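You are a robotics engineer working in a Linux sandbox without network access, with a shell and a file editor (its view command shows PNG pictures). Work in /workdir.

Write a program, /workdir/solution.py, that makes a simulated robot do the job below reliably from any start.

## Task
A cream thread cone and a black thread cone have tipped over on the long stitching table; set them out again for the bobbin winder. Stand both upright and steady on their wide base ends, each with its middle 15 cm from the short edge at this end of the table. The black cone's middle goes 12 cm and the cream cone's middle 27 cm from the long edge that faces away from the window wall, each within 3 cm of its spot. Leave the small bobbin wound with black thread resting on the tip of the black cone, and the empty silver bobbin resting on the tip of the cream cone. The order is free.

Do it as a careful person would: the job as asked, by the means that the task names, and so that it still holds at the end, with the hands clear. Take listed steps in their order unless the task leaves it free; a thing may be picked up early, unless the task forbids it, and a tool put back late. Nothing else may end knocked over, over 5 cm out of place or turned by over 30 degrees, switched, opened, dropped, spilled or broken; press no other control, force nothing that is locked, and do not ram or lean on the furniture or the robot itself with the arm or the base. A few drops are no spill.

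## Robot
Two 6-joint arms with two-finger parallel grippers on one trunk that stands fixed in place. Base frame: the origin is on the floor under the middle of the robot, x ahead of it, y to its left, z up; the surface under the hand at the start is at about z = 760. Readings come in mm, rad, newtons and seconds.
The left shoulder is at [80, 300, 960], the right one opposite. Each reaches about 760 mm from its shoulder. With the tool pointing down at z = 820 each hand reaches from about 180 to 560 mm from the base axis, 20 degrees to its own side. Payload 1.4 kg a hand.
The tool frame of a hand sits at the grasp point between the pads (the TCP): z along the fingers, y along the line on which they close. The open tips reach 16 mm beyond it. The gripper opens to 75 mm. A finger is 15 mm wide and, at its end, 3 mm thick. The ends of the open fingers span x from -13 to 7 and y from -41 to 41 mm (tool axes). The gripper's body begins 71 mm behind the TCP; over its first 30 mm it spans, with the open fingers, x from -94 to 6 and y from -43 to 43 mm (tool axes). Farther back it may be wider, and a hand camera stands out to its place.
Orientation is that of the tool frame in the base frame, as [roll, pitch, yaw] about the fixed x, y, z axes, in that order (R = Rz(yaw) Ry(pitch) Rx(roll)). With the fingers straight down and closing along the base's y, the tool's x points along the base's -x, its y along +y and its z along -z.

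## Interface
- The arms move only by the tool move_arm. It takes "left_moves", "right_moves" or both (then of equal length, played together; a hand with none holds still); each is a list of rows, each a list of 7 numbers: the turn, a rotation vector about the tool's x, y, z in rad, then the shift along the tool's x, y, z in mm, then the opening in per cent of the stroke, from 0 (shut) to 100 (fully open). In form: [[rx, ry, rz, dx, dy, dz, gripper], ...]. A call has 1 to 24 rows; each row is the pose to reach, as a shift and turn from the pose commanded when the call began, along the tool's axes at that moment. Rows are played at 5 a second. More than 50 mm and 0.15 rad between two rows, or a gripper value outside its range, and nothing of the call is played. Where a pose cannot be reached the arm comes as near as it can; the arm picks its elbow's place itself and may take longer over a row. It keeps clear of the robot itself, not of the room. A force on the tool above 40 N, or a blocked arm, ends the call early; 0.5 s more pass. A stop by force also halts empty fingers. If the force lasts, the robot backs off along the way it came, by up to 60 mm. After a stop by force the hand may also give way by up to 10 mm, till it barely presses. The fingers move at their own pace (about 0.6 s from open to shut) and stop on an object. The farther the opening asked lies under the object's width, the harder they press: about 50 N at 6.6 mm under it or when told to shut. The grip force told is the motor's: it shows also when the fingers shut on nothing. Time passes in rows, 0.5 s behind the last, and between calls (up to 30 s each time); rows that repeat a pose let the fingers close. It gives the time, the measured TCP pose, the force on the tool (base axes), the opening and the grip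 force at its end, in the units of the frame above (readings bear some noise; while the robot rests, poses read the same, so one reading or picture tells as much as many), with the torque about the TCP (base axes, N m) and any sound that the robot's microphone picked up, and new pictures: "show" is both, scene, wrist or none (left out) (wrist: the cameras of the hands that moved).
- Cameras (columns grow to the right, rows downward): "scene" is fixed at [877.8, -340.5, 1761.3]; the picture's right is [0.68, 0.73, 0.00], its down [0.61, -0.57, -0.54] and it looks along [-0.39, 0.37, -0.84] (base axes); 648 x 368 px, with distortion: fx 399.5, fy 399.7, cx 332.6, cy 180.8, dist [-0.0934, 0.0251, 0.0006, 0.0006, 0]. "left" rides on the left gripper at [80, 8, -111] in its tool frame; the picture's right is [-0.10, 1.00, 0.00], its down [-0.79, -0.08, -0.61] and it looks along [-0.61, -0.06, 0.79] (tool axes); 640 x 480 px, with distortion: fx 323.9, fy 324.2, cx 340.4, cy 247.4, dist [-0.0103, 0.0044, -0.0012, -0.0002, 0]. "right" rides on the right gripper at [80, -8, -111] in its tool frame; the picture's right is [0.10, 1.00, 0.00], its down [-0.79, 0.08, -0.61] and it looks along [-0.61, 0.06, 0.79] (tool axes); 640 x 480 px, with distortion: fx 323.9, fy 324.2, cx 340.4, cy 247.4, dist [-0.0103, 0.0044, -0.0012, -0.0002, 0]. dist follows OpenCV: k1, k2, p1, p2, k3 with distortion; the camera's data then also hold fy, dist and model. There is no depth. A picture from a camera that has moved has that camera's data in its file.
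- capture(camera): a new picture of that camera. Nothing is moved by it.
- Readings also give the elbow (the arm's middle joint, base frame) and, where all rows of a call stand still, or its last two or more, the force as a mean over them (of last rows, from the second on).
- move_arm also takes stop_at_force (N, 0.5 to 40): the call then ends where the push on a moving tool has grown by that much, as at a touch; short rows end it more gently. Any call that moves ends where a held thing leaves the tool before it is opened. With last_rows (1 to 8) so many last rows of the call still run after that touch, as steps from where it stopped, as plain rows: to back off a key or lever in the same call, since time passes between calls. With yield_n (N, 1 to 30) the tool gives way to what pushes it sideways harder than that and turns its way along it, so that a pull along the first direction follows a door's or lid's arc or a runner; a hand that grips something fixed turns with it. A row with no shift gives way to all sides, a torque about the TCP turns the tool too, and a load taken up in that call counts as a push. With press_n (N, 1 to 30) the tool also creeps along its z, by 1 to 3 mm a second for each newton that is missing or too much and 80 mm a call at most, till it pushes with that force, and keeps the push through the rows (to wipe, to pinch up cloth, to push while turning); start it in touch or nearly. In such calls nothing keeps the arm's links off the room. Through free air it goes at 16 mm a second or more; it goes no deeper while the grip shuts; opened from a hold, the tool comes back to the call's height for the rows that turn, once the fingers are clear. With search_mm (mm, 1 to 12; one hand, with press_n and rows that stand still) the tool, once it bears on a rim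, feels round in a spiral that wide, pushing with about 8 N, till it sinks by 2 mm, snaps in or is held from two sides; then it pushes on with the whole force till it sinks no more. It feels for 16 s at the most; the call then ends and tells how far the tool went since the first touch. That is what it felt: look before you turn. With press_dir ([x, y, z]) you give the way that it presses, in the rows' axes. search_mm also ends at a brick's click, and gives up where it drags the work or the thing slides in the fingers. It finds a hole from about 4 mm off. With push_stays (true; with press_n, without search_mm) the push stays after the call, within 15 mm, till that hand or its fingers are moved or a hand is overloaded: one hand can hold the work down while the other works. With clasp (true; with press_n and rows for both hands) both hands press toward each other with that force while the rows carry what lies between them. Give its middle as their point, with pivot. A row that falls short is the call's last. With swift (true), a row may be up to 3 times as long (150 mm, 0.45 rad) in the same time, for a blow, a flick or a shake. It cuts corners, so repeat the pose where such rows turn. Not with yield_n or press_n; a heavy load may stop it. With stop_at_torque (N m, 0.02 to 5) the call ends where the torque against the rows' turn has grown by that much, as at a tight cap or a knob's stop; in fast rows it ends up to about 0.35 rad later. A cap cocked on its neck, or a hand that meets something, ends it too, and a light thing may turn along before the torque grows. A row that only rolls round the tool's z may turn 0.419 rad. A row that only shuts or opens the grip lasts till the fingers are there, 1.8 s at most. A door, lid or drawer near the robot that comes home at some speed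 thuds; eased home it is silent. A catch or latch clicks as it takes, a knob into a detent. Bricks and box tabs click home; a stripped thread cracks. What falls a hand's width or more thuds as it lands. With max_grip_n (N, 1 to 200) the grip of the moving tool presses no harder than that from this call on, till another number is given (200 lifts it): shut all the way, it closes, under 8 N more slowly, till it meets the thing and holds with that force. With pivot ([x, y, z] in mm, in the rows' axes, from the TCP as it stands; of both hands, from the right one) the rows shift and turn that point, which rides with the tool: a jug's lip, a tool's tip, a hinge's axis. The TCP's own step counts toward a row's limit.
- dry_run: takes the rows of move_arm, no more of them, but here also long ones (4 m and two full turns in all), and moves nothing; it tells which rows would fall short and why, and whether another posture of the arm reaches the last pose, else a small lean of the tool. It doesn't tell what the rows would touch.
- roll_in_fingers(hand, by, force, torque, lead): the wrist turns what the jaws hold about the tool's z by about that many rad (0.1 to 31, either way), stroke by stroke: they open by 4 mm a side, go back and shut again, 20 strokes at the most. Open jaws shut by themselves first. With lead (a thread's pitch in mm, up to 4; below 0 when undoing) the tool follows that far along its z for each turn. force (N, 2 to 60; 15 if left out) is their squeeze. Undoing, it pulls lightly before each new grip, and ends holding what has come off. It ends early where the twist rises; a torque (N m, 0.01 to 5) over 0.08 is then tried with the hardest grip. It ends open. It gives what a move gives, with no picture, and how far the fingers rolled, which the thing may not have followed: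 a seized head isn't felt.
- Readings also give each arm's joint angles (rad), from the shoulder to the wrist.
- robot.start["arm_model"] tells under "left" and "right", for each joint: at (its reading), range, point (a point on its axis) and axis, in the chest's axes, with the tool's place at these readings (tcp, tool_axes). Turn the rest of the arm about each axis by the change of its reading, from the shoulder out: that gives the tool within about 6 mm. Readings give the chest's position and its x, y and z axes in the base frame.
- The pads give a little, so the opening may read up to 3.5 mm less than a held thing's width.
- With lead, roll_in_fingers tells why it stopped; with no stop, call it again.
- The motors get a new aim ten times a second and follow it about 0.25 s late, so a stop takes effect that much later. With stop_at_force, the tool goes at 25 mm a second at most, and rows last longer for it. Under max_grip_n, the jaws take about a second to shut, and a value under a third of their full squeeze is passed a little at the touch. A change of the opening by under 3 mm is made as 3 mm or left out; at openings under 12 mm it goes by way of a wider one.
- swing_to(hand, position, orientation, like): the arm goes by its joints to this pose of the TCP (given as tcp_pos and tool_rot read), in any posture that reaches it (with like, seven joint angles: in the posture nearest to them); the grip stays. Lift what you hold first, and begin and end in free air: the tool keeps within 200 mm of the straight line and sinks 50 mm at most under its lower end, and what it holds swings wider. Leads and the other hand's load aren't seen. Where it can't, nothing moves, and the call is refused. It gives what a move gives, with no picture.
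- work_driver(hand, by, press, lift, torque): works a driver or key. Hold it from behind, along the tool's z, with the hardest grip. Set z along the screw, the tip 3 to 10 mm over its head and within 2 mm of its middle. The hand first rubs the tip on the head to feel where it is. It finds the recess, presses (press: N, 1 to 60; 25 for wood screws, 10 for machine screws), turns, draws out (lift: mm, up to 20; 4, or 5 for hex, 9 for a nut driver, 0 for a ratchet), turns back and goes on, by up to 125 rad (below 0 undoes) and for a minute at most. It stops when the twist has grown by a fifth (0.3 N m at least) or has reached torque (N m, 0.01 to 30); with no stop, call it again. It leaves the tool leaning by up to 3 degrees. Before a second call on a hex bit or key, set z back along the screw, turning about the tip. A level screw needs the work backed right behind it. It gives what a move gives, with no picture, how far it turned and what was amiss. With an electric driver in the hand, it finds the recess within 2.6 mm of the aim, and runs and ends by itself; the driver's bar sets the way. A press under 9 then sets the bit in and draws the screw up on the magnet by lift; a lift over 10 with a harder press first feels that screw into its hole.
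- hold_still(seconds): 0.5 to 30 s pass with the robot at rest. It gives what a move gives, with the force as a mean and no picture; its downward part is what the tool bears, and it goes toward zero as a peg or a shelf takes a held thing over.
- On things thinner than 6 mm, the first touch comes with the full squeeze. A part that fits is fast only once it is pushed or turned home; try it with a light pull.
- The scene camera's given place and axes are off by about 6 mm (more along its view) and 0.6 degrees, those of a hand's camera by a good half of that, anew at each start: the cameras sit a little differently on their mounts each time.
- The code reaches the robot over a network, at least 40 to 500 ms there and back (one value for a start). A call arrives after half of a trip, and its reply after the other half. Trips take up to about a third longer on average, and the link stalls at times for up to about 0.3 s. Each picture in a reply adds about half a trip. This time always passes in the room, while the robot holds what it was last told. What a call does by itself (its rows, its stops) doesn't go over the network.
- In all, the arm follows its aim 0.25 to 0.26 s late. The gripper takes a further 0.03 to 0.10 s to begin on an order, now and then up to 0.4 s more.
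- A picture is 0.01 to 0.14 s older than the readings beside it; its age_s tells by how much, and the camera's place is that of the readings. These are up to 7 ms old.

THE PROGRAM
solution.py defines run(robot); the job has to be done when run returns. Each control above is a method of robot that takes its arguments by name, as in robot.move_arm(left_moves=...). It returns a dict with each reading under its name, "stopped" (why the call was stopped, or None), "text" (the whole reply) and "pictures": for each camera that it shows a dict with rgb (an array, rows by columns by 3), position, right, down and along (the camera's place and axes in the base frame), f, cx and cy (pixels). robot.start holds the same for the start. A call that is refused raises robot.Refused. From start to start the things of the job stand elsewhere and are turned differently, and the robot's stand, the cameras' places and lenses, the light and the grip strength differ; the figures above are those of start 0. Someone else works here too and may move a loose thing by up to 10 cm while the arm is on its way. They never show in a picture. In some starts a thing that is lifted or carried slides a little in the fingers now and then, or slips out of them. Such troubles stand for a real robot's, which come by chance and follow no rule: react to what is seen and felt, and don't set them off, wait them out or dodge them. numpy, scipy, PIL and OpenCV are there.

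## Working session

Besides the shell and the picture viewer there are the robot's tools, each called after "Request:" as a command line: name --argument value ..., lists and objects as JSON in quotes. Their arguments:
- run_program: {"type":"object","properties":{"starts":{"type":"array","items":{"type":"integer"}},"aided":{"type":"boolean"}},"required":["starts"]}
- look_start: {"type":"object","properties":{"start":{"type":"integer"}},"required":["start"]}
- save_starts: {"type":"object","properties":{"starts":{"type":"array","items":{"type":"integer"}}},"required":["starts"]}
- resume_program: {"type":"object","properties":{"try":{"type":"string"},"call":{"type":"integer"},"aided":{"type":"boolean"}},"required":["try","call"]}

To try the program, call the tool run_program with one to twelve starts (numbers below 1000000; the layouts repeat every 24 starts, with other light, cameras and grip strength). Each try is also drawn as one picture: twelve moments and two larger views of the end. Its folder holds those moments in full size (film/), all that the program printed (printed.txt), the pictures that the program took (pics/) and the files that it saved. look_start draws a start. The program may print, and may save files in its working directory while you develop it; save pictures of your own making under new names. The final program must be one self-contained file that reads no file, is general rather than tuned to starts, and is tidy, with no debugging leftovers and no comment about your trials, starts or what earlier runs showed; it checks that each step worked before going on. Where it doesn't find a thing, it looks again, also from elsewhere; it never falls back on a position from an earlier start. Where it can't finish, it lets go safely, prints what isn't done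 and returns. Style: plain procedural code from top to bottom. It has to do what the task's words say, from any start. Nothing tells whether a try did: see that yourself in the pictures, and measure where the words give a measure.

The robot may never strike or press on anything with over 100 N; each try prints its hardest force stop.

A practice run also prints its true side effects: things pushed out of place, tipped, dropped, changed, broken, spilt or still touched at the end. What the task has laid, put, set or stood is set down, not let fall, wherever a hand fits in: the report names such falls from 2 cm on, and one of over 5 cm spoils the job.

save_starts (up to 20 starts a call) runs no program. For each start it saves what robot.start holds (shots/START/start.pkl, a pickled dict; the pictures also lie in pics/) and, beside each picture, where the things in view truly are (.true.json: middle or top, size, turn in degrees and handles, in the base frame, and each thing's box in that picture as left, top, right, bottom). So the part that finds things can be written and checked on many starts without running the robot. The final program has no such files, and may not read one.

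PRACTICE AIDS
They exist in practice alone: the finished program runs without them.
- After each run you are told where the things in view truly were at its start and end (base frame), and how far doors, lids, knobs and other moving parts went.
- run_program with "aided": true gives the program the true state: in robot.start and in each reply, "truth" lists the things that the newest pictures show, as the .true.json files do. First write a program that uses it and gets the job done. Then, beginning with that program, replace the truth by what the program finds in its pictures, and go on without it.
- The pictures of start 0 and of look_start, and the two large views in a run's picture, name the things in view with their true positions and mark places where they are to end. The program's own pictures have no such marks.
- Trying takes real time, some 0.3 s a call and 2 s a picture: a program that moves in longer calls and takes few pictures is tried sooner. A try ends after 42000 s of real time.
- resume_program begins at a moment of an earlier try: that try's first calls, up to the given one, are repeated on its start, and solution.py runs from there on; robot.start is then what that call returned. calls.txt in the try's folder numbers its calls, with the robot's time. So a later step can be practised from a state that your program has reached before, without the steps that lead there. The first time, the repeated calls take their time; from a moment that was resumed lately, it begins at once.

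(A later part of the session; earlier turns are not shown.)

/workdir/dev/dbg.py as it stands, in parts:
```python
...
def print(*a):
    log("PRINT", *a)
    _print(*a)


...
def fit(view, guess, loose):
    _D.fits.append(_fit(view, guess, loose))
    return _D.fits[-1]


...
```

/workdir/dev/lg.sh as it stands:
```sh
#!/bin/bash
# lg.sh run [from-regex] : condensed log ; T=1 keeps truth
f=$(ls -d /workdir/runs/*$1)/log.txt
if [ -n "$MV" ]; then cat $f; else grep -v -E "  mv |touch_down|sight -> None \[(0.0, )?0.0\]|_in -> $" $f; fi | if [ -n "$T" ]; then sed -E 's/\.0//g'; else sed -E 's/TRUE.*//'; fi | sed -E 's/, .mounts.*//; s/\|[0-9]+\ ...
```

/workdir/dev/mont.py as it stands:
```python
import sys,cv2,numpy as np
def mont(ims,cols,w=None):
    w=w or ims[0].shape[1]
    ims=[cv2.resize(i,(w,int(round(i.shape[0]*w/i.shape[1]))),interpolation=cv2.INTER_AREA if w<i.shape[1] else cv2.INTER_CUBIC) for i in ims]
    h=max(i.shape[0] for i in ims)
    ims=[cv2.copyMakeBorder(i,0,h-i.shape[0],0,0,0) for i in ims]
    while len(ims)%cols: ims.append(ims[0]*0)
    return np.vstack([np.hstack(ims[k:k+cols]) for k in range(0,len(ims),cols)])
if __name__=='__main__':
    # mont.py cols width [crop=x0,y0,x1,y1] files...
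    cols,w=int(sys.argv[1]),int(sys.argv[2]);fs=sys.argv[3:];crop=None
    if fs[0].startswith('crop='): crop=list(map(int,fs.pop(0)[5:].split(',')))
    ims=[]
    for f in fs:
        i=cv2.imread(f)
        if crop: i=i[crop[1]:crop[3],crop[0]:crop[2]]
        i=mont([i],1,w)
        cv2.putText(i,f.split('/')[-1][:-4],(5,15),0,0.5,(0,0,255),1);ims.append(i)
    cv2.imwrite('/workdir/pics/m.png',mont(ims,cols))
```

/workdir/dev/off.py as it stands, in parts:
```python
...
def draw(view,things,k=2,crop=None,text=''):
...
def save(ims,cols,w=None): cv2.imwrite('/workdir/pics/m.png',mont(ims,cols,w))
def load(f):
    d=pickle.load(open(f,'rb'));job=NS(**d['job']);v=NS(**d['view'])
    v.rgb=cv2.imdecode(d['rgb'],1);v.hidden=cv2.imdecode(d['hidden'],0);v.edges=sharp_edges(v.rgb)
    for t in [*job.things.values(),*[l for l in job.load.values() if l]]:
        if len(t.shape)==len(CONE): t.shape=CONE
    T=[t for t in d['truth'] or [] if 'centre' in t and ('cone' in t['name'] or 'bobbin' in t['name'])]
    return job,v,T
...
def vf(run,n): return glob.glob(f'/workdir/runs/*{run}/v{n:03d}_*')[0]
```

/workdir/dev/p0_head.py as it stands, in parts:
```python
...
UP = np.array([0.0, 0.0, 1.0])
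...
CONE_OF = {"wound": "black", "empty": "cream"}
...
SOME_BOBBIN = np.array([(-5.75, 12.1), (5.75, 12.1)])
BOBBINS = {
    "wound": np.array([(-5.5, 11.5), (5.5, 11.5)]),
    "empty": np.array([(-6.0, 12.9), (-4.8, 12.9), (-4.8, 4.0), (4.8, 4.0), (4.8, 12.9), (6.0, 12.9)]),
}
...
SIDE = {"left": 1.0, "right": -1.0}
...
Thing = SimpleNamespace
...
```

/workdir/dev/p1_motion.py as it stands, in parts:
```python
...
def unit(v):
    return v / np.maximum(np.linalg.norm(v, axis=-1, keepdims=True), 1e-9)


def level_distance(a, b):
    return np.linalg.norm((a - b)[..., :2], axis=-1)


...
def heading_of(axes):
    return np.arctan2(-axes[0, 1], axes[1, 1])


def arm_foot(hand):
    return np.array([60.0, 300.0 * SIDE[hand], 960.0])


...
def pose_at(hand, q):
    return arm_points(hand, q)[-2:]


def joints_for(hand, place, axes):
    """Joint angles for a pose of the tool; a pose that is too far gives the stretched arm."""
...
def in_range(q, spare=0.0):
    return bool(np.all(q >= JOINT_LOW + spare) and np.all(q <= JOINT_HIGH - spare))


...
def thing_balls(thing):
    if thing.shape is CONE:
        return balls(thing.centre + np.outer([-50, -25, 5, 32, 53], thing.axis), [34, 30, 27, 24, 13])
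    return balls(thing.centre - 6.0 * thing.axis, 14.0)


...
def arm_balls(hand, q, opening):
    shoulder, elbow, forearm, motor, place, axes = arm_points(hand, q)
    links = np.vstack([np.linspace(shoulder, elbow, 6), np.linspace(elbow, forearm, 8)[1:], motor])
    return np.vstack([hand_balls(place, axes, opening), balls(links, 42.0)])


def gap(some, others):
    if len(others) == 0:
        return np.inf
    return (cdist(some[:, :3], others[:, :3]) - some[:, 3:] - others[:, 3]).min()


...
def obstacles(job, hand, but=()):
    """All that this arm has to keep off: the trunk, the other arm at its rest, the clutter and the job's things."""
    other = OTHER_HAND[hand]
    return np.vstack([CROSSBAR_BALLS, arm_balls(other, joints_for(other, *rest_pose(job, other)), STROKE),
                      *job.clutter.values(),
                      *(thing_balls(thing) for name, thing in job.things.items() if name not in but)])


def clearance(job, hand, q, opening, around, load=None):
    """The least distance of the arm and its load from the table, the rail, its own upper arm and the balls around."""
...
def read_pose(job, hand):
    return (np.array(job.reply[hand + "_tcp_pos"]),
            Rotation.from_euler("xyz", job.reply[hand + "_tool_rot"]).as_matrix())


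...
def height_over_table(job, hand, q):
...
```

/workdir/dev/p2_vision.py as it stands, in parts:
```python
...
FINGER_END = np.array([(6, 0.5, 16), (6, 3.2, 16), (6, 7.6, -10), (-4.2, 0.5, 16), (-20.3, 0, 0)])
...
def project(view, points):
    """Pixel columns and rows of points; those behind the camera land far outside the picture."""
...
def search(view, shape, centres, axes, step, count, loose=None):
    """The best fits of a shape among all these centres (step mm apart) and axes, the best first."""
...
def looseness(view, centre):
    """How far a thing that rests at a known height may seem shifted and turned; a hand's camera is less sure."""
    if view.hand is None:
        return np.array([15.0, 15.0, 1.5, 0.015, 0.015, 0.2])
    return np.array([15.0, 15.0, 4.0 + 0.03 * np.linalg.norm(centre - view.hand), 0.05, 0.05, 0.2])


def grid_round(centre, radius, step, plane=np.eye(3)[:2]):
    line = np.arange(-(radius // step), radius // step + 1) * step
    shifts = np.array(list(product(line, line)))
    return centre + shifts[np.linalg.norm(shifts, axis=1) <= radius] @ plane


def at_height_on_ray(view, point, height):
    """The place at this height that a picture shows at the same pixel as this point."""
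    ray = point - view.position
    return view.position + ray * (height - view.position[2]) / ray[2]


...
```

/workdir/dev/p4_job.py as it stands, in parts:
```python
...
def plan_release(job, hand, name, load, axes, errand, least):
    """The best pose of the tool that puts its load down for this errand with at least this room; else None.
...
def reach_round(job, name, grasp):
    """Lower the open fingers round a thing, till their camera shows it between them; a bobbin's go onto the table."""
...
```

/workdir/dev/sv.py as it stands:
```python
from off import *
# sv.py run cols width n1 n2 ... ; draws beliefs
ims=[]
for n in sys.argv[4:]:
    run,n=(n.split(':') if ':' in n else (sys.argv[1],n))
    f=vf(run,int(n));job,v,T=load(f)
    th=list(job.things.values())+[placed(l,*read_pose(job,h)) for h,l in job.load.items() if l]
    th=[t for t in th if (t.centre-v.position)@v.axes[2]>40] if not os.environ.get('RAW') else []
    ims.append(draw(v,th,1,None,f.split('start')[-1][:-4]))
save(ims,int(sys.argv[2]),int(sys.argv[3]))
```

```bash
cd /workdir/dev; export OMP_NUM_THREADS=1 OPENBLAS_NUM_THREADS=1; MV=1 W=200 ./lg.sh 018_start121 "LOOK 52" | head -42; echo ...; MV=1 W=200 ./lg.sh 018_start121 "LOOK 64" | head -42;  RAW=1 python3 sv.py 018_start121 3 600 51 54 55 60 65 66
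```

```text
[327]   LOOK 52 left hover_over [5] 
[327] sight -> (0.59 [661.8  44.6 768.2] ax [ -3   4 100]) moved [-7.5  4.   0.6]
[329]       mv left 1 at [648.8  47.5 793.6] defl [-2.3 -3.1 -1.7] F [-4.8, 1.7, 0.9] q2 0.89 op 47.7 0.0 
[329]   LOOK 53 left reach_round [2] 
[329] sight -> (0.62 [670.9  46.6 767.9] ax [-9  8 99]) moved [ 9.2  2.  -0.3]
[329] touch_down === left
[333]       mv left 1 at [667.9  42.2 783.6] defl [ 2.9 -7.2 13.8] F [-9.1, 3.8, 2.4] q2 0.73 op 47.7 0.0 
[334]       mv left 1 at [668.5  42.3 782.5] defl [  6.5 -10.4  24.8] F [-17.0, 7.6, 6.2] q2 0.73 op 47.7 0.1 
[334]   LOOK 54 left reach_round [3] 
[334] sight -> (0.58 [675.5  46.6 766.2] ax [-11   8  99]) moved [ 4.6  0.  -1.7]
[337]       mv left 1 at [636.3  53.6 793.9] defl [  1.4  -1.3 -10.3] F [12.3, -6.7, -2.3] q2 1.06 op 47.7 0.1 
[338]       mv left 1 at [633.8  56.3 796.4] defl [ -2.7  -2.3 -11.8] F [7.7, -4.0, -2.4] q2 1.08 op 47.7 0.0 
[339]       mv left 1 at [633.8  56.4 796.2] defl [ -2.6  -2.1 -12.1] F [6.5, -2.7, -1.0] q2 1.08 op 47.7 0.0 
[340]       mv left 1 at [633.8  56.4 796.3] defl [ -2.6  -1.9 -11.9] F [6.6, -3.5, -1.6] q2 1.08 op 47.7 0.0 
[341]       mv left 1 at [633.8  56.4 796.3] defl [ -2.6  -1.9 -11.9] F [6.5, -3.0, -1.8] q2 1.08 op 47.7 0.2 
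[341] touch_down === left
[343]       mv left 1 at [642.8  52.4 783.6] defl [ 0.8 -4.1  8. ] F [-5.4, 3.2, 3.5] q2 1.03 op 47.7 0.1 
[345]       mv left 1 at [643.3  53.  782.6] defl [ 6.3 -5.8 19.6] F [-5.9, 2.0, 7.1] q2 1.04 op 47.7 0.0 
[345]   LOOK 55 left reach_round [2] 
[345] sight -> (0.69 [674.2  44.7 768. ] ax [-13   9  99]) moved [27.5 -9.1 -4.8]
[345] reach_round -> (0.00 [ 3.3  0.2 10.6] ax [-61   5 -79])
[346]       mv left 1 at [642.4  50.7 785.7] defl [-0.9 -2.3  3.1] F [-5.9, 2.7, -0.5] q2 1.04 op 47.7 0.1 
[349]       mv left 2 at [643.7  49.7 784.6] defl [ 0.4 -3.3  2. ] F [-11.8, 5.7, 0.8] q2 1.03 op 22.4 16.0 
[349] name_by_feel -> ('wound', 22.4, 'wound')
[351]       mv left 1 at [644.3  48.8 805.5] defl [ -2.1   0.3 -16.6] F [2.1, -0.9, -3.2] q2 0.97 op 22.4 16.5 
[351]   LOOK 56 left check_load [17] 
[351] check_load -> ('(0.00 [ 0.2  0.5 16.7] ax [-69   4 -72])', [(0.68)])
[351] carry -> None
[351] put_aside === left
[351] PRINT Setback: no clear way for the left arm.
[351] recover === 
[351] put_aside === left
[351] PRINT While drawing back: no clear way for the left arm.
[351] touch_down === left
[356]       mv left 1 at [648.2  45.1 784. ] defl [ 7.3 -5.2 18.2] F [2.9, -0.2, 4.3] q2 0.97 op 22.2 16.2 
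[357]       mv left 1 at [651.1  46.3 783.5] defl [ 9.3 -6.5 23.6] F [-12.2, 5.8, 4.6] q2 0.98 op 22.2 16.1 
[357] let_go === left
[358]       mv left 1 at [651.9  43.7 785.5] defl [ 0.8 -2.6  2. ] F [6.4, -3.1, 0.2] q2 0.97 op 22.2 16.5 
[359]       mv left 2 at [651.8  44.4 784.7] defl [ 0.7 -1.9  1.2] F [3.2, -1.2, -0.2] q2 0.97 op 48.3 0.1 
[362]       mv left 1 at [652.7  42.7 820.7] defl [ -1.6  -0.6 -13.7] F [1.2, -0.8, -0.9] q2 0.89 op 48.3 0.1 
[364]       mv left 1 at [649.5  44.  874.4] defl [ -0.2  -0.1 -16. ] F [-0.4, 0.6, -1.8] q2 0.78 op 48.3 0.1 
[364] attend_to === wound
...
[422]   LOOK 64 left reach_round [6] 
[422] sight -> (0.68 [681.   39.1 769.4] ax [-9 10 99]) moved [5.3 1.7 1.3]
[422] touch_down === left
[425]       mv left 1 at [677.9  33.4 784.4] defl [ 2.8 -8.5 13.2] F [5.7, -3.7, 0.9] q2 0.88 op 48.3 0.0 
[427]       mv left 1 at [678.9  33.  783.1] defl [  7.7 -13.1  24.8] F [-0.2, -1.2, 4.9] q2 0.89 op 48.3 0.2 
[427]   LOOK 65 left reach_round [2] 
[427] sight -> (0.56 [678.7  40.3 770.2] ax [-9  5 99]) moved [-2.3  1.3  0.8]
[431]       mv left 1 at [604.3  56.7 793.7] defl [ -0.9   0.4 -10.6] F [5.8, -2.8, -2.6] q2 1.47 op 48.3 0.1 
[432]       mv left 1 at [604.   58.4 796. ] defl [ -2.   -0.4 -12. ] F [5.0, -2.5, -2.2] q2 1.49 op 48.3 0.0 
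[433]       mv left 1 at [604.6  58.1 798.9] defl [ -6.4   2.  -16. ] F [-1.2, 1.7, -3.0] q2 1.48 op 48.3 0.1 
[433] touch_down === left
[436]       mv left 1 at [613.7  54.4 783.3] defl [ 0.5 -2.5  6.7] F [-2.5, 0.9, 3.6] q2 1.44 op 48.3 0.0 
[437]       mv left 1 at [613.6  51.6 782.4] defl [ 6.4 -7.1 18. ] F [-7.4, 5.0, 5.1] q2 1.44 op 48.3 0.0 
[437]   LOOK 66 left reach_round [8] 
[437] sight -> (0.47 [628.9  54.1 775.5] ax [  1   5 100]) moved [10.1 -0.7  1. ]
[440]       mv left 1 at [661.2  42.6 800. ] defl [-0.1 -4.9  4.8] F [-7.9, 3.1, 1.1] q2 1.04 op 48.3 0.0 
[440] touch_down === left
[442]       mv left 1 at [667.2  41.7 783.7] defl [-1.2 -6.3  8.1] F [-8.9, 3.9, 3.1] q2 0.99 op 48.3 0.0 
[444]       mv left 1 at [669.4  39.9 783.1] defl [ 6.1 -9.4 20.5] F [-1.3, -0.3, 5.1] q2 0.99 op 48.3 0.1 
[444]   LOOK 67 left reach_round [6] 
[444] sight -> (0.57 [677.6  39.3 770.8] ax [ -8   5 100]) moved [ 4.  -3.9 -2.9]
[448]       mv left 1 at [616.3  52.9 792.8] defl [ -1.7  -0.5 -11.4] F [6.5, -3.6, -2.0] q2 1.38 op 48.3 0.0 
[449]       mv left 1 at [617.6  55.4 797.5] defl [ -1.2  -0.4 -10.5] F [10.2, -5.6, -3.7] q2 1.40 op 48.3 0.0 
[449] touch_down === left
[451]       mv left 1 at [626.2  51.2 783.1] defl [ 0.3 -3.4  6.5] F [-7.3, 2.5, 3.6] q2 1.35 op 48.3 0.0 
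[452]       mv left 1 at [627.3  50.  782.9] defl [ 6.7 -7.2 18.9] F [0.4, -0.5, 3.8] q2 1.35 op 48.3 0.1 
[452]   LOOK 68 left reach_round [3] 
[452] sight -> (0.50 [633.6  54.7 775.3] ax [  1   5 100]) moved [2.1 2.7 1. ]
[456]       mv left 1 at [648.6  47.8 801.1] defl [ 0.4 -4.6  5.3] F [-5.7, 1.8, 0.7] q2 1.17 op 48.3 0.1 
[456] touch_down === left
[457]       mv left 1 at [653.5  47.1 783.8] defl [-1.8 -5.8  7.6] F [-7.2, 3.4, 2.0] q2 1.13 op 48.3 0.0 
[459]       mv left 1 at [656.   46.  783.2] defl [ 6.1 -8.1 19.8] F [-1.2, 0.4, 4.4] q2 1.14 op 48.3 0.0 
[459]   LOOK 69 left reach_round [2] 
[459] sight -> (0.59 [679.5  38.7 771.3] ax [-8  7 99]) moved [19.2 -9.5 -2.8]
[459] PRINT Setback: the fingers do not get round the wound bobbin.
[459] recover === 
[463]       mv left 1 at [654.7  45.  834.6] defl [ -3.7   0.1 -18.3] F [1.0, 0.6, -1.9] q2 1.08 op 48.3 0.1 
[463] attend_to === wound
[463] pick_up === wound ['tip', 'aside']
[463] plan_grasp -> wound ['tip', 'aside'] left cost -1.60 [627.2  52.2 783.8] head -0 lean 38 op 48.0 room 31
[467]       mv left 10 at [562.1  50.8 897.2] defl [  0.7   0.4 -11.4] F [-0.6, 0.7, -1.9] q2 0.76 op 75.0 0.1 
[467]   LOOK 70 left hover_over [3] 
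```

View /workdir/pics/m.png

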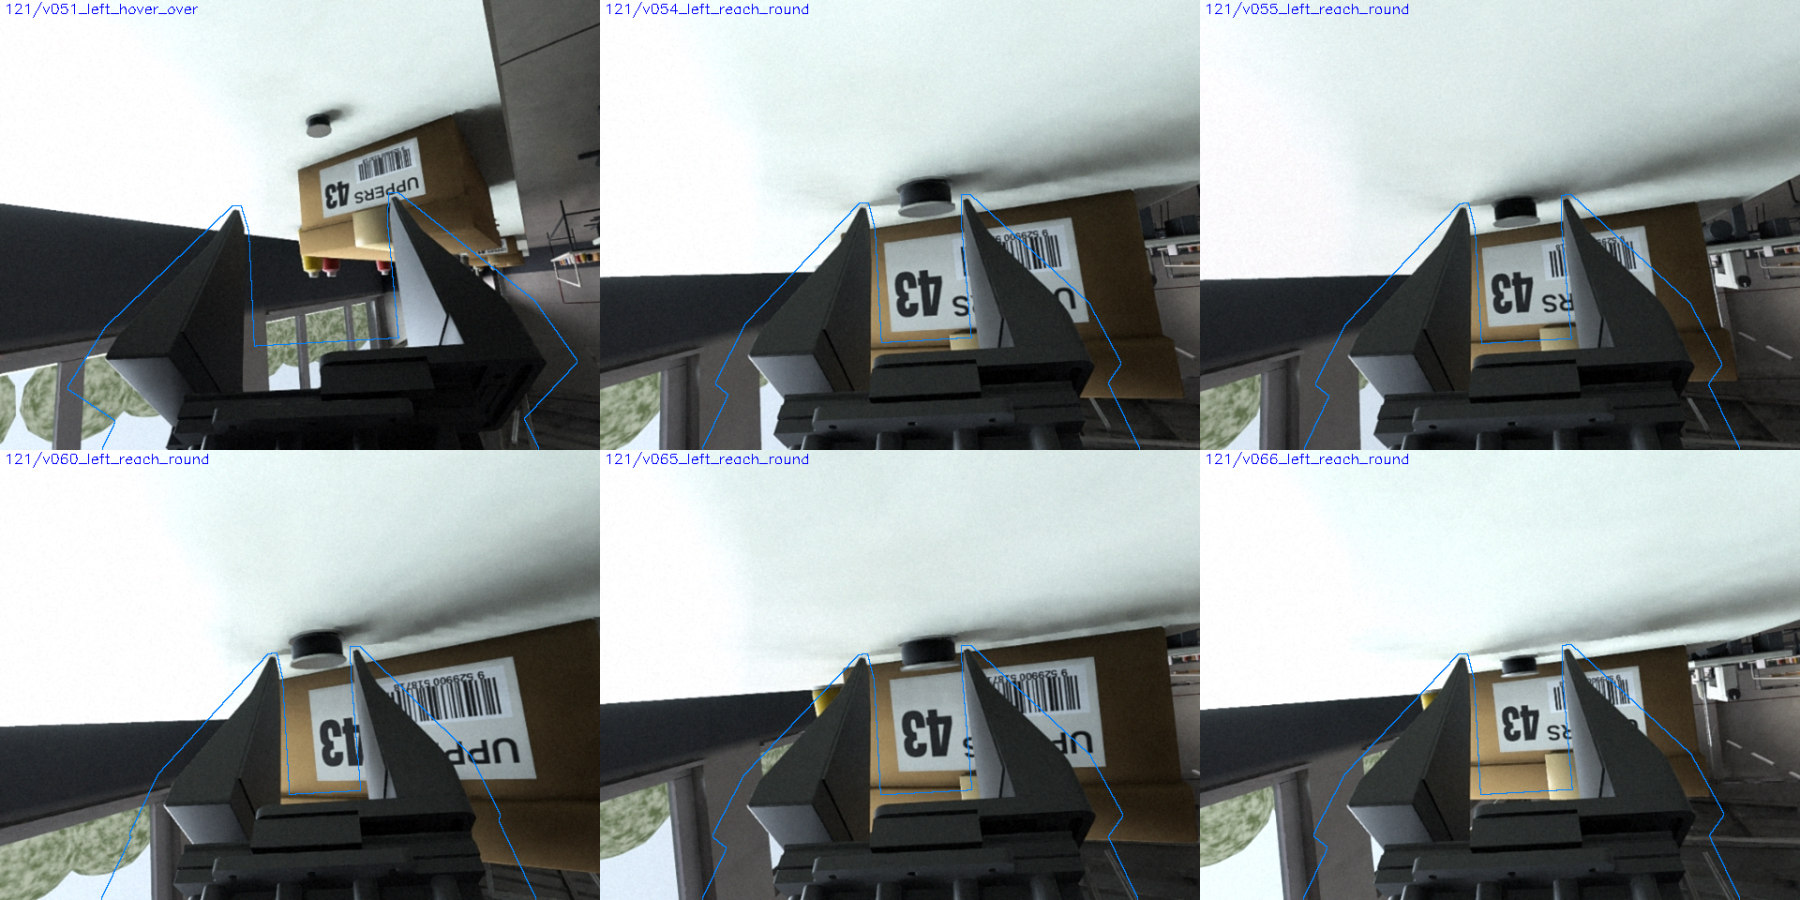

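```bash
cd /workdir/dev; export OMP_NUM_THREADS=1 OPENBLAS_NUM_THREADS=1; cat > t48.py <<'E'
from off import *
ims=[]
for a in sys.argv[1:]:
    run,n=a.split(':');job,v,T=load(vf(run,int(n)))
    l=job.load[[h for h in SIDE if '_'+h+'_' in vf(run,int(n))][0]]
    h=[h for h in SIDE if '_'+h+'_' in vf(run,int(n))][0]
    p,R=read_pose(job,h)
    ims.append(draw(v,[],5,(*project(v,p+R@[0,0,13]),90,70),a[-8:]))
save(ims,4)
E
python3 t48.py 018_start121:{54,55,56,60,65,75,42,43} 018_start123:{29,30,31,33}
```

```text
(no output)
```

View /workdir/pics/m.png

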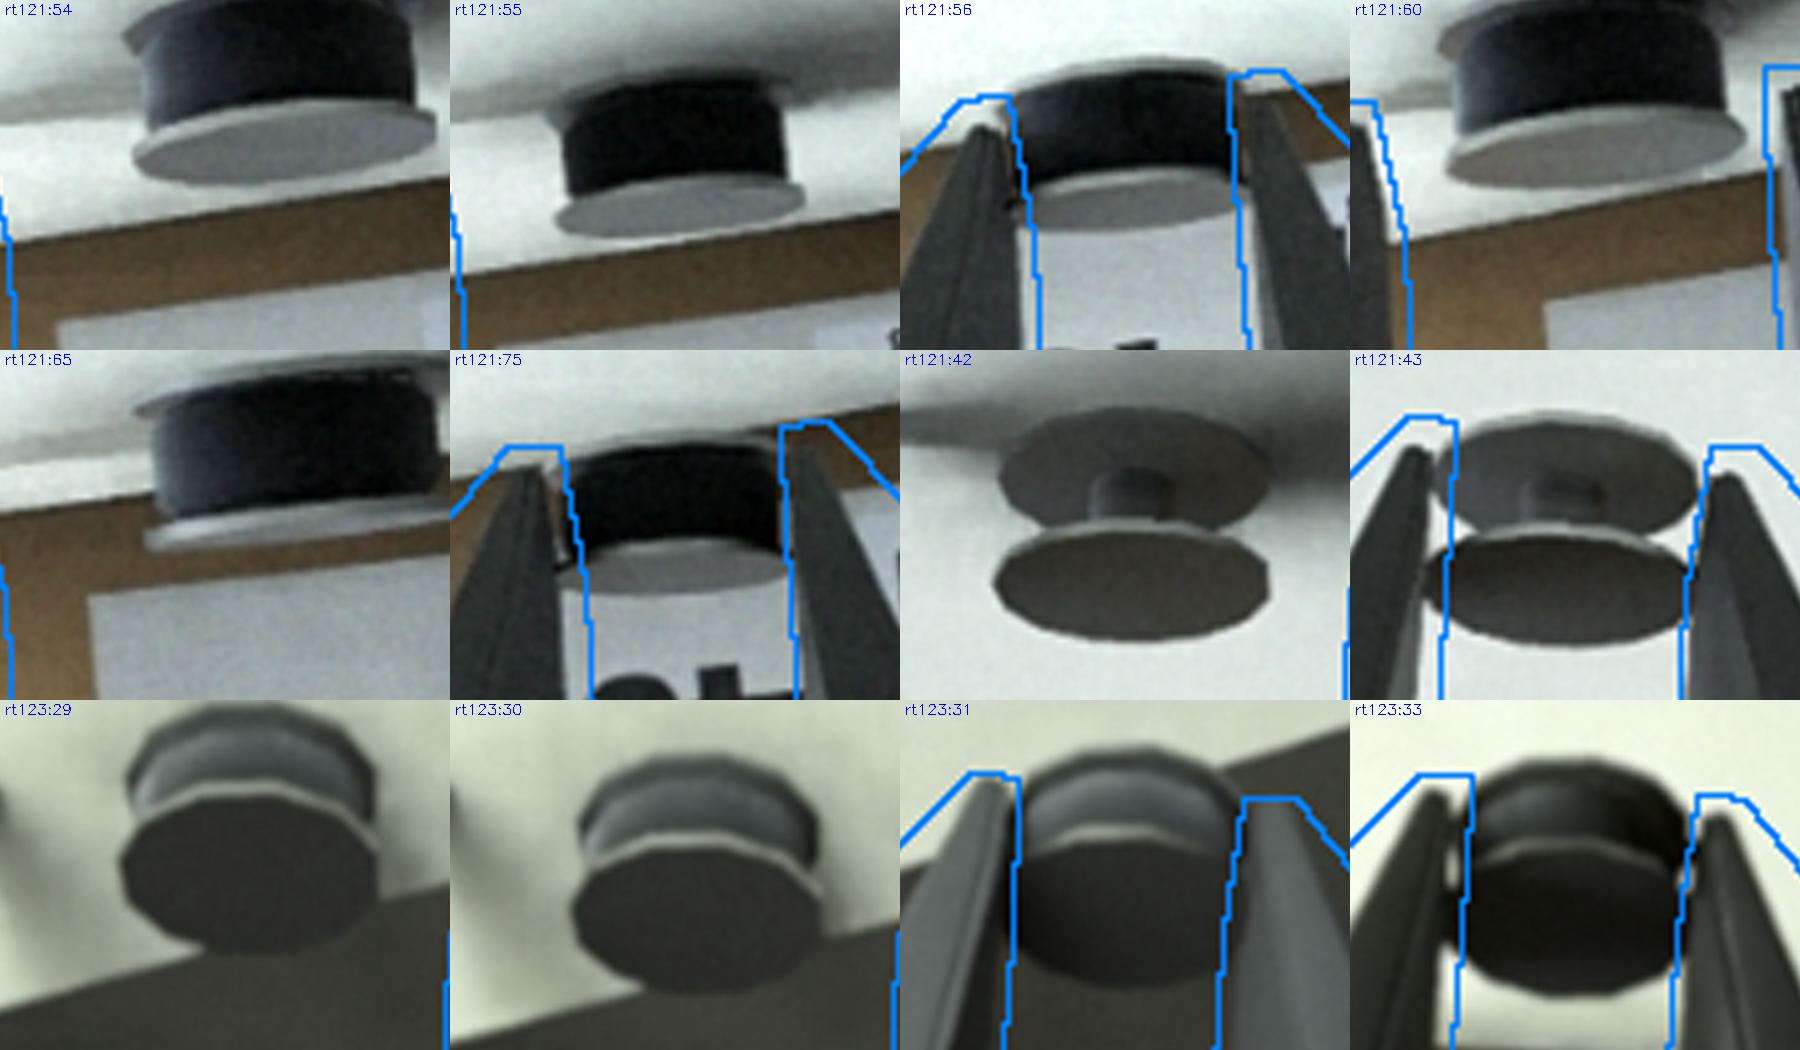

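```bash
cd /workdir/dev; export OMP_NUM_THREADS=1 OPENBLAS_NUM_THREADS=1; cat > t49.py <<'E'
from off import *
W=lambda r,t:np.array([(-5.5,r),(-4.5,r),(-4.5,t),(4.5,t),(4.5,r),(5.5,r)])
SH={'w':W(11.5,10.3),'e':BOBBINS['empty']}
rows=[]
for f in sorted(glob.glob('/workdir/runs/01[6-9]_*/v*reach_round.pkl'))[int(sys.argv[1])::2]:
    job,v,T=load(f);h='left' if '_left_' in f else 'right'
    if job.opening[h]>60: continue
    p,R=read_pose(job,h)
    if p[2]-job.aim[h][0][2]<6 or p[2]>800: continue
    B=[t for t in T if 'bobbin' in t['name']]
    if not B: continue
    tb=min(B,key=lambda t:level_distance(np.array(t['centre']),p))
    t=min([x for n,x in job.things.items() if n in CONE_OF],key=lambda x:level_distance(x.centre,p))
    g=max([fit(v,t,looseness(v,t.centre))]+search(v,SOME_BOBBIN,grid_round(t.centre,20.,2.),[UP],2.,2),key=lambda x:x.score)
    table=p[2]+np.min(FINGER_END@R[2]);pl=at_height_on_ray(v,g.centre,table+5.75)
    ahead=unit((pl-v.position)*[1,1,0]);el=np.degrees(np.arcsin(-unit(pl-v.position)[2]))
    o={}
    for k,sh in SH.items():
        ray=unit(g.centre-v.position)
        r=max([fit(v,Thing(shape=sh,centre=g.centre+d*ray,axis=unit(g.axis)),np.array([15,15,10,.08,.08,.2])) for d in (-14,0,8)],key=lambda x:x.score)
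        tips=np.vstack([(FINGER_END+[0,job.opening[h]/2,0])*[1,s,1] for s in (1,-1)])@R.T+p
        n=r.axis;lev=(tips@n).min()+5.75;ry=r.centre-v.position
        pl2=v.position+ry*(lev-v.position@n)/(ry@n)
        o[k]=(r.score,(r.centre-p)@ahead,(pl2-p)@ahead,r.axis)
    k='e' if 'empty' in tb['name'] else 'w';oth='w' if k=='e' else 'e'
    print(f[14:30],f.split('/')[-1][:4],h[0],k,f'el {el:4.0f} gen {g.score:.2f} {(g.centre-p)@ahead:5.1f} | plane {(pl-p)@ahead:5.1f} tilted {o[k][2]:5.1f} size {o[k][1]:5.1f} | score {o[k][0]:.2f} other {o[oth][0]:.2f} {o[oth][1]:5.1f}',(100*o[k][3][:2]).round(), 'WRONG' if o[oth][0]>o[k][0] else '',flush=True)
E
(python3 t49.py 0 > /tmp/a0 & python3 t49.py 1 > /tmp/a1; wait); sort /tmp/a0 /tmp/a1
```

```text
016_start105/v03 v033 r w el   30 gen 0.64   2.8 | plane  -8.0 tilted  -5.3 size  -6.5 | score 0.63 other 0.64   5.6 [-14.  -3.] WRONG
016_start105/v03 v034 r w el   28 gen 0.64  15.0 | plane   6.2 tilted   5.8 size   5.5 | score 0.60 other 0.65  19.3 [-13.  -4.] WRONG
016_start98/v007 v007 r w el   44 gen 0.72  -0.4 | plane  -5.5 tilted  -4.3 size  -6.0 | score 0.71 other 0.76   4.7 [-6. -6.] WRONG
016_start98/v008 v008 r w el   42 gen 0.71   8.8 | plane   1.7 tilted   1.9 size   0.9 | score 0.70 other 0.76  12.5 [-8. -5.] WRONG
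016_start98/v048 v048 r w el   36 gen 0.66   1.8 | plane  -7.1 tilted  -6.0 size  -6.8 | score 0.60 other 0.70   5.3 [-10.   3.] WRONG
016_start98/v049 v049 r w el   34 gen 0.63  15.3 | plane   5.8 tilted   6.3 size   4.6 | score 0.58 other 0.61  19.0 [-13.   1.] WRONG
016_start98/v065 v065 r e el   34 gen 0.43   7.5 | plane   7.8 tilted   9.6 size   9.1 | score 0.53 other 0.44  -4.4 [-9.  1.] 
016_start98/v066 v066 r e el   34 gen 0.50   5.8 | plane   4.3 tilted   6.2 size   6.5 | score 0.56 other 0.46  -7.0 [-9.  1.] 
016_start98/v071 v071 r e el   34 gen 0.45   8.3 | plane   7.7 tilted   9.6 size   9.7 | score 0.56 other 0.46  -3.6 [-9.  0.] 
016_start98/v072 v072 r e el   34 gen 0.46   6.2 | plane   5.6 tilted   7.6 size   7.1 | score 0.55 other 0.44  -6.7 [-9.  1.] 
016_start98/v079 v079 r e el   34 gen 0.53   6.4 | plane   6.3 tilted   8.9 size   8.0 | score 0.62 other 0.52  -6.9 [-9.  2.] 
017_start100/v02 v025 r e el   25 gen 0.58   4.2 | plane  12.4 tilted  11.6 size  11.0 | score 0.71 other 0.55  -3.9 [-7. -0.] 
017_start100/v02 v026 r e el   26 gen 0.61  -4.5 | plane   0.8 tilted   1.6 size   1.3 | score 0.71 other 0.54 -12.8 [-7.  0.] 
017_start100/v08 v080 l w el   21 gen 0.50   3.0 | plane -13.2 tilted  -8.7 size  -9.9 | score 0.57 other 0.44   5.3 [-4.  6.] 
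017_start100/v08 v081 l w el   19 gen 0.54  22.0 | plane   4.1 tilted   6.2 size   8.0 | score 0.53 other 0.38  25.5 [-4.  6.] 
017_start100/v08 v087 r w el   35 gen 0.67   2.4 | plane  -4.1 tilted  -3.3 size  -4.5 | score 0.63 other 0.68   8.8 [-9. -1.] WRONG
017_start100/v08 v088 r w el   33 gen 0.68   9.7 | plane   3.5 tilted   3.2 size   3.0 | score 0.63 other 0.69  16.1 [-9. -3.] WRONG
017_start106/v02 v026 l w el   43 gen 0.56   3.4 | plane  -2.9 tilted  -1.8 size  -1.9 | score 0.52 other 0.60   9.2 [-4.  4.] WRONG
017_start106/v02 v027 l w el   41 gen 0.64   9.0 | plane   2.6 tilted   2.6 size   3.9 | score 0.57 other 0.63  16.8 [-5.  1.] WRONG
017_start106/v03 v038 r e el   28 gen 0.63   2.1 | plane   4.4 tilted   6.6 size   8.3 | score 0.72 other 0.57  -6.2 [-0. -5.] 
017_start107/v01 v011 r e el   39 gen 0.65   2.1 | plane   6.8 tilted   7.3 size   7.2 | score 0.66 other 0.55  -4.9 [4. 1.] 
017_start107/v01 v012 r e el   40 gen 0.65  -2.6 | plane   2.0 tilted   1.9 size   2.3 | score 0.66 other 0.56  -9.1 [4. 1.] 
017_start107/v04 v048 r w el   45 gen 0.80   1.1 | plane -19.2 tilted -19.1 size  -4.4 | score 0.75 other 0.82   6.9 [ 2. -0.] WRONG
017_start107/v04 v049 r w el   41 gen 0.69   0.3 | plane  -4.7 tilted  -4.4 size  -5.2 | score 0.67 other 0.71   6.3 [ 1. -1.] WRONG
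017_start107/v05 v050 r w el   40 gen 0.68   5.9 | plane   1.2 tilted   1.7 size   0.3 | score 0.67 other 0.69  12.4 [ 2. -1.] WRONG
017_start107/v06 v060 r e el   39 gen 0.69   2.7 | plane   7.8 tilted   8.4 size   8.2 | score 0.72 other 0.60  -3.9 [4. 1.] 
017_start107/v06 v061 r e el   40 gen 0.70  -0.8 | plane   3.6 tilted   3.7 size   4.3 | score 0.69 other 0.59  -7.5 [4. 0.] 
017_start129/v02 v028 r w el   29 gen 0.67   0.8 | plane  -8.4 tilted  -5.1 size  -4.9 | score 0.64 other 0.67   7.8 [-13.  -6.] WRONG
017_start129/v02 v029 r w el   27 gen 0.70   9.4 | plane   0.5 tilted   2.3 size   2.2 | score 0.64 other 0.69  15.9 [-13.  -5.] WRONG
017_start129/v03 v039 r e el   12 gen 0.39   6.6 | plane   7.0 tilted  10.3 size  13.0 | score 0.60 other 0.40  -3.8 [-13.  -1.] 
017_start129/v04 v045 r e el   42 gen 0.83   3.2 | plane   5.4 tilted   8.3 size   8.9 | score 0.86 other 0.69  -2.7 [-12.   3.] 
018_start120/v00 v007 r w el   45 gen 0.70   2.8 | plane  -4.9 tilted  -2.4 size  -3.4 | score 0.65 other 0.69   8.7 [ 3. 11.] WRONG
018_start120/v00 v008 r w el   43 gen 0.64  11.6 | plane   2.7 tilted   5.5 size   4.8 | score 0.57 other 0.63  19.6 [ 3. 10.] WRONG
018_start120/v04 v049 r w el   45 gen 0.69   0.8 | plane  -6.5 tilted  -5.7 size  -6.3 | score 0.61 other 0.67   6.1 [6. 7.] WRONG
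018_start120/v05 v050 r w el   43 gen 0.65  10.1 | plane   2.0 tilted   3.9 size   3.3 | score 0.59 other 0.66  17.3 [6. 8.] WRONG
018_start120/v06 v060 r e el   34 gen 0.34   7.2 | plane -22.6 tilted -17.8 size  14.1 | score 0.49 other 0.39  -1.7 [11.  5.] 
018_start120/v07 v070 r e el   28 gen 0.30   5.0 | plane   4.5 tilted  11.0 size  11.7 | score 0.50 other 0.38  -2.6 [10.  5.] 
018_start120/v08 v080 r e el   31 gen 0.27   1.8 | plane -12.7 tilted -10.3 size  18.7 | score 0.28 other 0.28   1.2 [10. -2.] WRONG
018_start120/v08 v089 r e el   34 gen 0.36   9.1 | plane -24.0 tilted -19.7 size  17.8 | score 0.50 other 0.41   0.1 [10.  4.] 
018_start120/v09 v090 r e el   28 gen 0.29   6.4 | plane   4.2 tilted   9.2 size  14.3 | score 0.49 other 0.36  -4.8 [11.  5.] 
018_start121/v04 v042 r e el   27 gen 0.52   2.7 | plane   7.4 tilted   9.6 size   9.8 | score 0.60 other 0.46  -5.2 [2. 3.] 
018_start121/v05 v054 l w el   13 gen 0.58   5.8 | plane -24.0 tilted -16.6 size -17.1 | score 0.67 other 0.42  -3.5 [-3.  5.] 
018_start121/v05 v055 l w el   10 gen 0.69  31.9 | plane   5.3 tilted   7.7 size  11.0 | score 0.61 other 0.35  34.2 [-8.  6.] 
018_start121/v06 v060 l w el   12 gen 0.60   2.1 | plane -24.8 tilted -16.8 size -15.5 | score 0.68 other 0.42  -1.5 [-2.  5.] 
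018_start121/v06 v064 l w el    9 gen 0.68  18.6 | plane -68.9 tilted -43.9 size  -3.7 | score 0.66 other 0.35  12.8 [-3.  7.] 
018_start121/v06 v065 l w el    4 gen 0.58  -2.7 | plane -58.7 tilted -31.5 size -20.7 | score 0.64 other 0.34 -10.4 [-2.  5.] 
018_start121/v06 v066 l w el    2 gen 0.48  13.8 | plane  59.1 tilted  64.3 size  -0.4 | score 0.47 other 0.41   3.9 [0. 4.] 
018_start121/v06 v067 l w el    3 gen 0.46 -29.9 | plane -13.7 tilted  10.4 size -51.7 | score 0.49 other 0.38 -32.7 [2. 5.] 
018_start121/v06 v068 l w el    2 gen 0.50   4.2 | plane  31.3 tilted  38.3 size -13.3 | score 0.46 other 0.41  -2.8 [0. 5.] 
018_start121/v06 v069 l w el    3 gen 0.44 -18.6 | plane   4.2 tilted -18.3 size  -9.2 | score 0.42 other 0.36  -9.5 [3. 4.] 
018_start121/v07 v073 l w el   13 gen 0.59   2.8 | plane -24.4 tilted -15.0 size -15.1 | score 0.62 other 0.39  -0.5 [-5.  5.] 
018_start121/v07 v074 l w el   10 gen 0.65  33.5 | plane   5.7 tilted   8.1 size  11.7 | score 0.63 other 0.34  32.1 [-6.  5.] 
018_start121/v07 v079 l w el    5 gen 0.60   0.8 | plane -55.0 tilted -26.7 size -17.9 | score 0.65 other 0.43  -9.8 [-1.  4.] 
018_start121/v08 v080 l w el    2 gen 0.43   8.4 | plane  41.4 tilted  45.6 size  -3.0 | score 0.44 other 0.39  -3.6 [0. 4.] 
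018_start121/v08 v081 l w el    3 gen 0.38  -0.6 | plane -10.0 tilted -11.5 size  -1.1 | score 0.63 other 0.33 -25.7 [-1.  4.] 
018_start121/v08 v082 l w el    2 gen 0.42  23.1 | plane  31.7 tilted  63.5 size  -3.5 | score 0.45 other 0.42  -1.0 [-1. -5.] 
018_start121/v08 v083 l w el    4 gen 0.60  16.5 | plane -43.9 tilted -18.3 size  -3.6 | score 0.63 other 0.32  11.4 [-2.  4.] 
018_start121/v08 v087 l w el    5 gen 0.56  -0.4 | plane -72.5 tilted -30.7 size -19.4 | score 0.63 other 0.43 -14.4 [-2.  5.] 
018_start121/v08 v088 l w el    2 gen 0.48   9.4 | plane  49.1 tilted  53.7 size  -5.8 | score 0.47 other 0.39   1.4 [0. 5.] 
018_start121/v08 v089 l w el    3 gen 0.45 -25.8 | plane  -9.3 tilted   0.2 size -38.4 | score 0.39 other 0.42   6.0 [2. 5.] WRONG
018_start121/v09 v090 l w el    3 gen 0.51   5.2 | plane  38.6 tilted  41.3 size -11.9 | score 0.49 other 0.40  -1.8 [0. 4.] 
018_start121/v09 v091 l w el    3 gen 0.43  -9.0 | plane -24.0 tilted -11.1 size  -4.3 | score 0.62 other 0.43 -22.4 [-2.  6.] 
018_start121/v09 v095 l w el    4 gen 0.56   0.8 | plane -51.6 tilted -28.8 size -17.6 | score 0.60 other 0.31  -9.3 [-2.  4.] 
018_start121/v09 v096 l w el    2 gen 0.50   9.6 | plane  52.6 tilted  50.1 size  -9.9 | score 0.46 other 0.41  -0.4 [0. 4.] 
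018_start121/v09 v097 l w el    4 gen 0.41 -32.1 | plane -18.2 tilted -10.2 size -44.1 | score 0.43 other 0.39 -35.1 [2. 4.] 
018_start121/v09 v098 l w el    3 gen 0.55 -20.6 | plane -12.9 tilted   1.8 size -41.5 | score 0.46 other 0.39  -1.9 [1. 3.] 
018_start121/v09 v099 l w el    3 gen 0.55 -18.2 | plane  -1.9 tilted  18.9 size -34.5 | score 0.47 other 0.35 -11.5 [2. 6.] 
018_start123/v02 v029 r w el   42 gen 0.71   3.0 | plane  -4.3 tilted  -3.9 size  -3.3 | score 0.67 other 0.71   9.1 [2. 6.] WRONG
018_start123/v03 v030 r w el   41 gen 0.69   8.8 | plane   2.0 tilted   2.7 size   2.8 | score 0.67 other 0.72  15.5 [2. 6.] WRONG
018_start125/v00 v007 r w el   43 gen 0.65   2.3 | plane  -4.7 tilted  -4.2 size  -4.3 | score 0.62 other 0.64   6.9 [5. 4.] WRONG
018_start125/v00 v008 r w el   42 gen 0.65  10.6 | plane   2.9 tilted   4.0 size   4.4 | score 0.62 other 0.65  16.5 [4. 4.] WRONG
018_start125/v04 v041 r w el   43 gen 0.70   0.4 | plane  -6.5 tilted  -7.0 size  -5.8 | score 0.61 other 0.66   5.2 [6. 2.] WRONG
018_start125/v04 v042 r w el   41 gen 0.68  12.0 | plane   3.8 tilted   4.2 size   6.1 | score 0.63 other 0.66  17.5 [7. 0.] WRONG
018_start125/v05 v052 r e el   33 gen 0.66  10.1 | plane -21.8 tilted -24.4 size  16.1 | score 0.73 other 0.57   1.7 [ 9. -1.] 
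018_start125/v05 v053 r e el   26 gen 0.49   6.5 | plane   6.2 tilted   8.1 size  11.5 | score 0.61 other 0.46  -2.6 [ 9. -0.] 
018_start125/v08 v084 r e el   40 gen 0.70   3.9 | plane   5.8 tilted   7.8 size   9.3 | score 0.76 other 0.61  -2.5 [10.  0.] 
018_start125/v08 v085 r e el   41 gen 0.70   1.6 | plane   3.6 tilted   5.2 size   6.4 | score 0.72 other 0.60  -4.9 [10.  0.] 
018_start126/v00 v007 r w el   43 gen 0.74   3.7 | plane  -3.2 tilted  -3.0 size  -2.6 | score 0.68 other 0.73   9.1 [-5. -3.] WRONG
018_start126/v00 v008 r w el   42 gen 0.72   8.6 | plane   1.8 tilted   2.0 size   2.1 | score 0.67 other 0.73  14.3 [-3. -2.] WRONG
018_start126/v04 v046 r e el   40 gen 0.69   2.3 | plane   7.5 tilted   7.7 size   8.2 | score 0.69 other 0.58  -3.9 [-4. -3.] 
018_start126/v04 v047 r e el   42 gen 0.70  -2.7 | plane   1.5 tilted   2.0 size   2.5 | score 0.72 other 0.59  -8.9 [-4. -4.] 
018_start126/v06 v065 r w el   47 gen 0.68   4.0 | plane -15.9 tilted -14.7 size  -2.1 | score 0.57 other 0.64  10.0 [-9. -5.] WRONG
018_start126/v06 v066 r w el   43 gen 0.62   1.7 | plane  -4.9 tilted  -4.8 size  -5.2 | score 0.55 other 0.60   6.5 [-5. -3.] WRONG
018_start126/v06 v067 r w el   41 gen 0.62   8.4 | plane   1.5 tilted   1.4 size   2.5 | score 0.54 other 0.63  14.3 [-9. -7.] WRONG
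018_start127/v00 v006 r w el   40 gen 0.72   7.4 | plane -15.0 tilted -14.9 size   1.2 | score 0.67 other 0.73  13.3 [-0.  0.] WRONG
018_start127/v00 v007 r w el   37 gen 0.69   3.1 | plane  -4.8 tilted  -4.8 size  -3.4 | score 0.65 other 0.68   8.5 [-0. -0.] WRONG
018_start127/v00 v008 r w el   35 gen 0.65  10.9 | plane   2.7 tilted   2.7 size   5.1 | score 0.64 other 0.66  17.1 [-1. -0.] WRONG
018_start127/v03 v034 r e el   41 gen 0.73   4.2 | plane   9.1 tilted   9.4 size   9.9 | score 0.79 other 0.64  -1.8 [ 1. -1.] 
018_start127/v03 v035 r e el   43 gen 0.77   0.3 | plane   4.5 tilted   4.6 size   5.4 | score 0.82 other 0.64  -5.7 [ 1. -1.] 
018_start127/v04 v047 r w el   36 gen 0.75   7.9 | plane   1.6 tilted   1.7 size   1.5 | score 0.70 other 0.73  13.7 [-0. -3.] WRONG
018_start128/v02 v029 r e el   40 gen 0.62   5.7 | plane   9.4 tilted  10.3 size  10.0 | score 0.63 other 0.55  -2.4 [5. 1.] 
018_start128/v03 v030 r e el   41 gen 0.62   2.0 | plane   6.4 tilted   6.8 size   6.5 | score 0.64 other 0.54  -5.8 [5. 2.] 
018_start128/v04 v042 r w el   28 gen 0.61   8.8 | plane  -0.6 tilted  -0.8 size  -0.9 | score 0.62 other 0.56  14.0 [1. 3.] 
018_start128/v04 v043 r w el   27 gen 0.58  17.5 | plane   7.4 tilted   7.1 size   8.2 | score 0.61 other 0.56  24.0 [2. 2.] 
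018_start132/v00 v007 r w el   42 gen 0.69   3.3 | plane  -2.6 tilted  -2.3 size  -3.2 | score 0.65 other 0.71   8.5 [-0.  1.] WRONG
018_start132/v00 v008 r w el   41 gen 0.69   7.9 | plane   2.5 tilted   2.5 size   2.3 | score 0.65 other 0.71  14.3 [-1.  1.] WRONG
018_start132/v02 v025 r e el   39 gen 0.65   5.5 | plane  11.7 tilted  12.2 size  10.7 | score 0.66 other 0.55  -1.3 [3. 1.] 
018_start132/v02 v026 r e el   41 gen 0.70  -1.3 | plane   3.6 tilted   3.7 size   3.8 | score 0.71 other 0.60  -7.7 [3. 1.] 
018_start132/v04 v041 r w el   42 gen 0.69   4.3 | plane  -1.0 tilted  -1.1 size  -1.8 | score 0.67 other 0.74  10.3 [ 1. -0.] WRONG
018_start132/v05 v052 r e el   40 gen 0.71   4.1 | plane   9.9 tilted  10.3 size   9.5 | score 0.74 other 0.61  -2.5 [4. 1.] 
018_start132/v05 v053 r e el   41 gen 0.72  -1.4 | plane   4.0 tilted   4.2 size   3.5 | score 0.73 other 0.60  -8.0 [3. 0.] 
```

```bash
cd /workdir/dev; export OMP_NUM_THREADS=1 OPENBLAS_NUM_THREADS=1; python3 - <<'E'
from off import *
job,v,T=load(vf('018_start121',56));h='left'
job.load[h].shape=BOBBINS['wound']
pose=plan_release(job,h,job.held,job.load[h],job.aim[h][1],'aside',-4)
print(pose[0],np.degrees(heading_of(pose[1])),np.degrees(np.arccos(-pose[1][2,2])))
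goal=joints_for(h,pose[0]+35*UP,pose[1]);start=joints_for(h,*job.aim[h])
np.set_printoptions(precision=2)
print(start,goal)
around=obstacles(job,h)
print({n:t.centre for n,t in job.things.items()})
for k,c in job.clutter.items(): print(k,c[c[:,2]<790][:,:2].round().tolist())
for q in np.linspace(start,goal,8):
    print(pose_at(h,q)[0],round(height_over_table(job,h,q)),round(clearance(job,h,q,0.,around,job.load[h])),[round(gap(arm_balls(h,q,0.),thing_balls(t))) for t in job.things.values()])
def at_height(q, height):
    for _ in range(3):
        radius = np.linalg.norm((pose_at(h, q)[0] - arm_foot(h))[:2])
        q = q - np.array([0, 1, 0, 0, 0, 0]) * (height - height_over_table(job, h, q)) / radius
    return q
for lev in (85,160,200):
  print(lev,[(round(clearance(job,h,at_height(q,lev),0.,around,job.load[h])),in_range(at_height(q,lev),-.05)) for q in np.linspace(start,goal,8)])
E
```

```text
[ 452.8 -234.7  779. ] -44.02810177955062 46.58368695931072
[-0.43  1.07  1.    0.26 -0.15 -0.17] [-0.96  1.25  0.69  0.4  -0.12 -0.15]
{'black': array([410.64,  69.88, 828.88]), 'cream': array([405.84, -82.37, 825.75]), 'empty': array([407.55, -81.65, 891.35])}
scene [[725.0, 143.0], [725.0, 118.0], [725.0, 93.0], [750.0, 93.0]]
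hand [[800.0, 143.0], [825.0, 143.0], [750.0, 118.0], [800.0, 118.0], [825.0, 118.0], [800.0, -57.0], [825.0, -82.0]]
[646.41  48.45 822.13] 43 41 [49, 141, 158]
[629.45   2.61 821.11] 42 39 [39, 104, 123]
[608.7  -41.96 820.04] 41 41 [41, 66, 88]
[584.26 -84.94 818.92] 40 29 [55, 29, 54]
[ 556.28 -126.    817.75] 39 -10 [77, -10, 26]
[ 524.9  -164.85  816.54] 38 -45 [103, -45, 13]
[ 490.33 -201.18  815.3 ] 36 -12 [132, -12, 27]
[ 452.78 -234.73  814.01] 35 2 [158, 27, 58]
85 [(41, True), (41, True), (41, True), (33, True), (-4, True), (-28, True), (-4, True), (4, True)]
160 [(41, True), (41, True), (41, True), (41, True), (34, True), (23, True), (15, True), (-24, True)]
200 [(41, True), (41, True), (41, True), (41, True), (41, True), (42, True), (15, True), (-26, True)]
```

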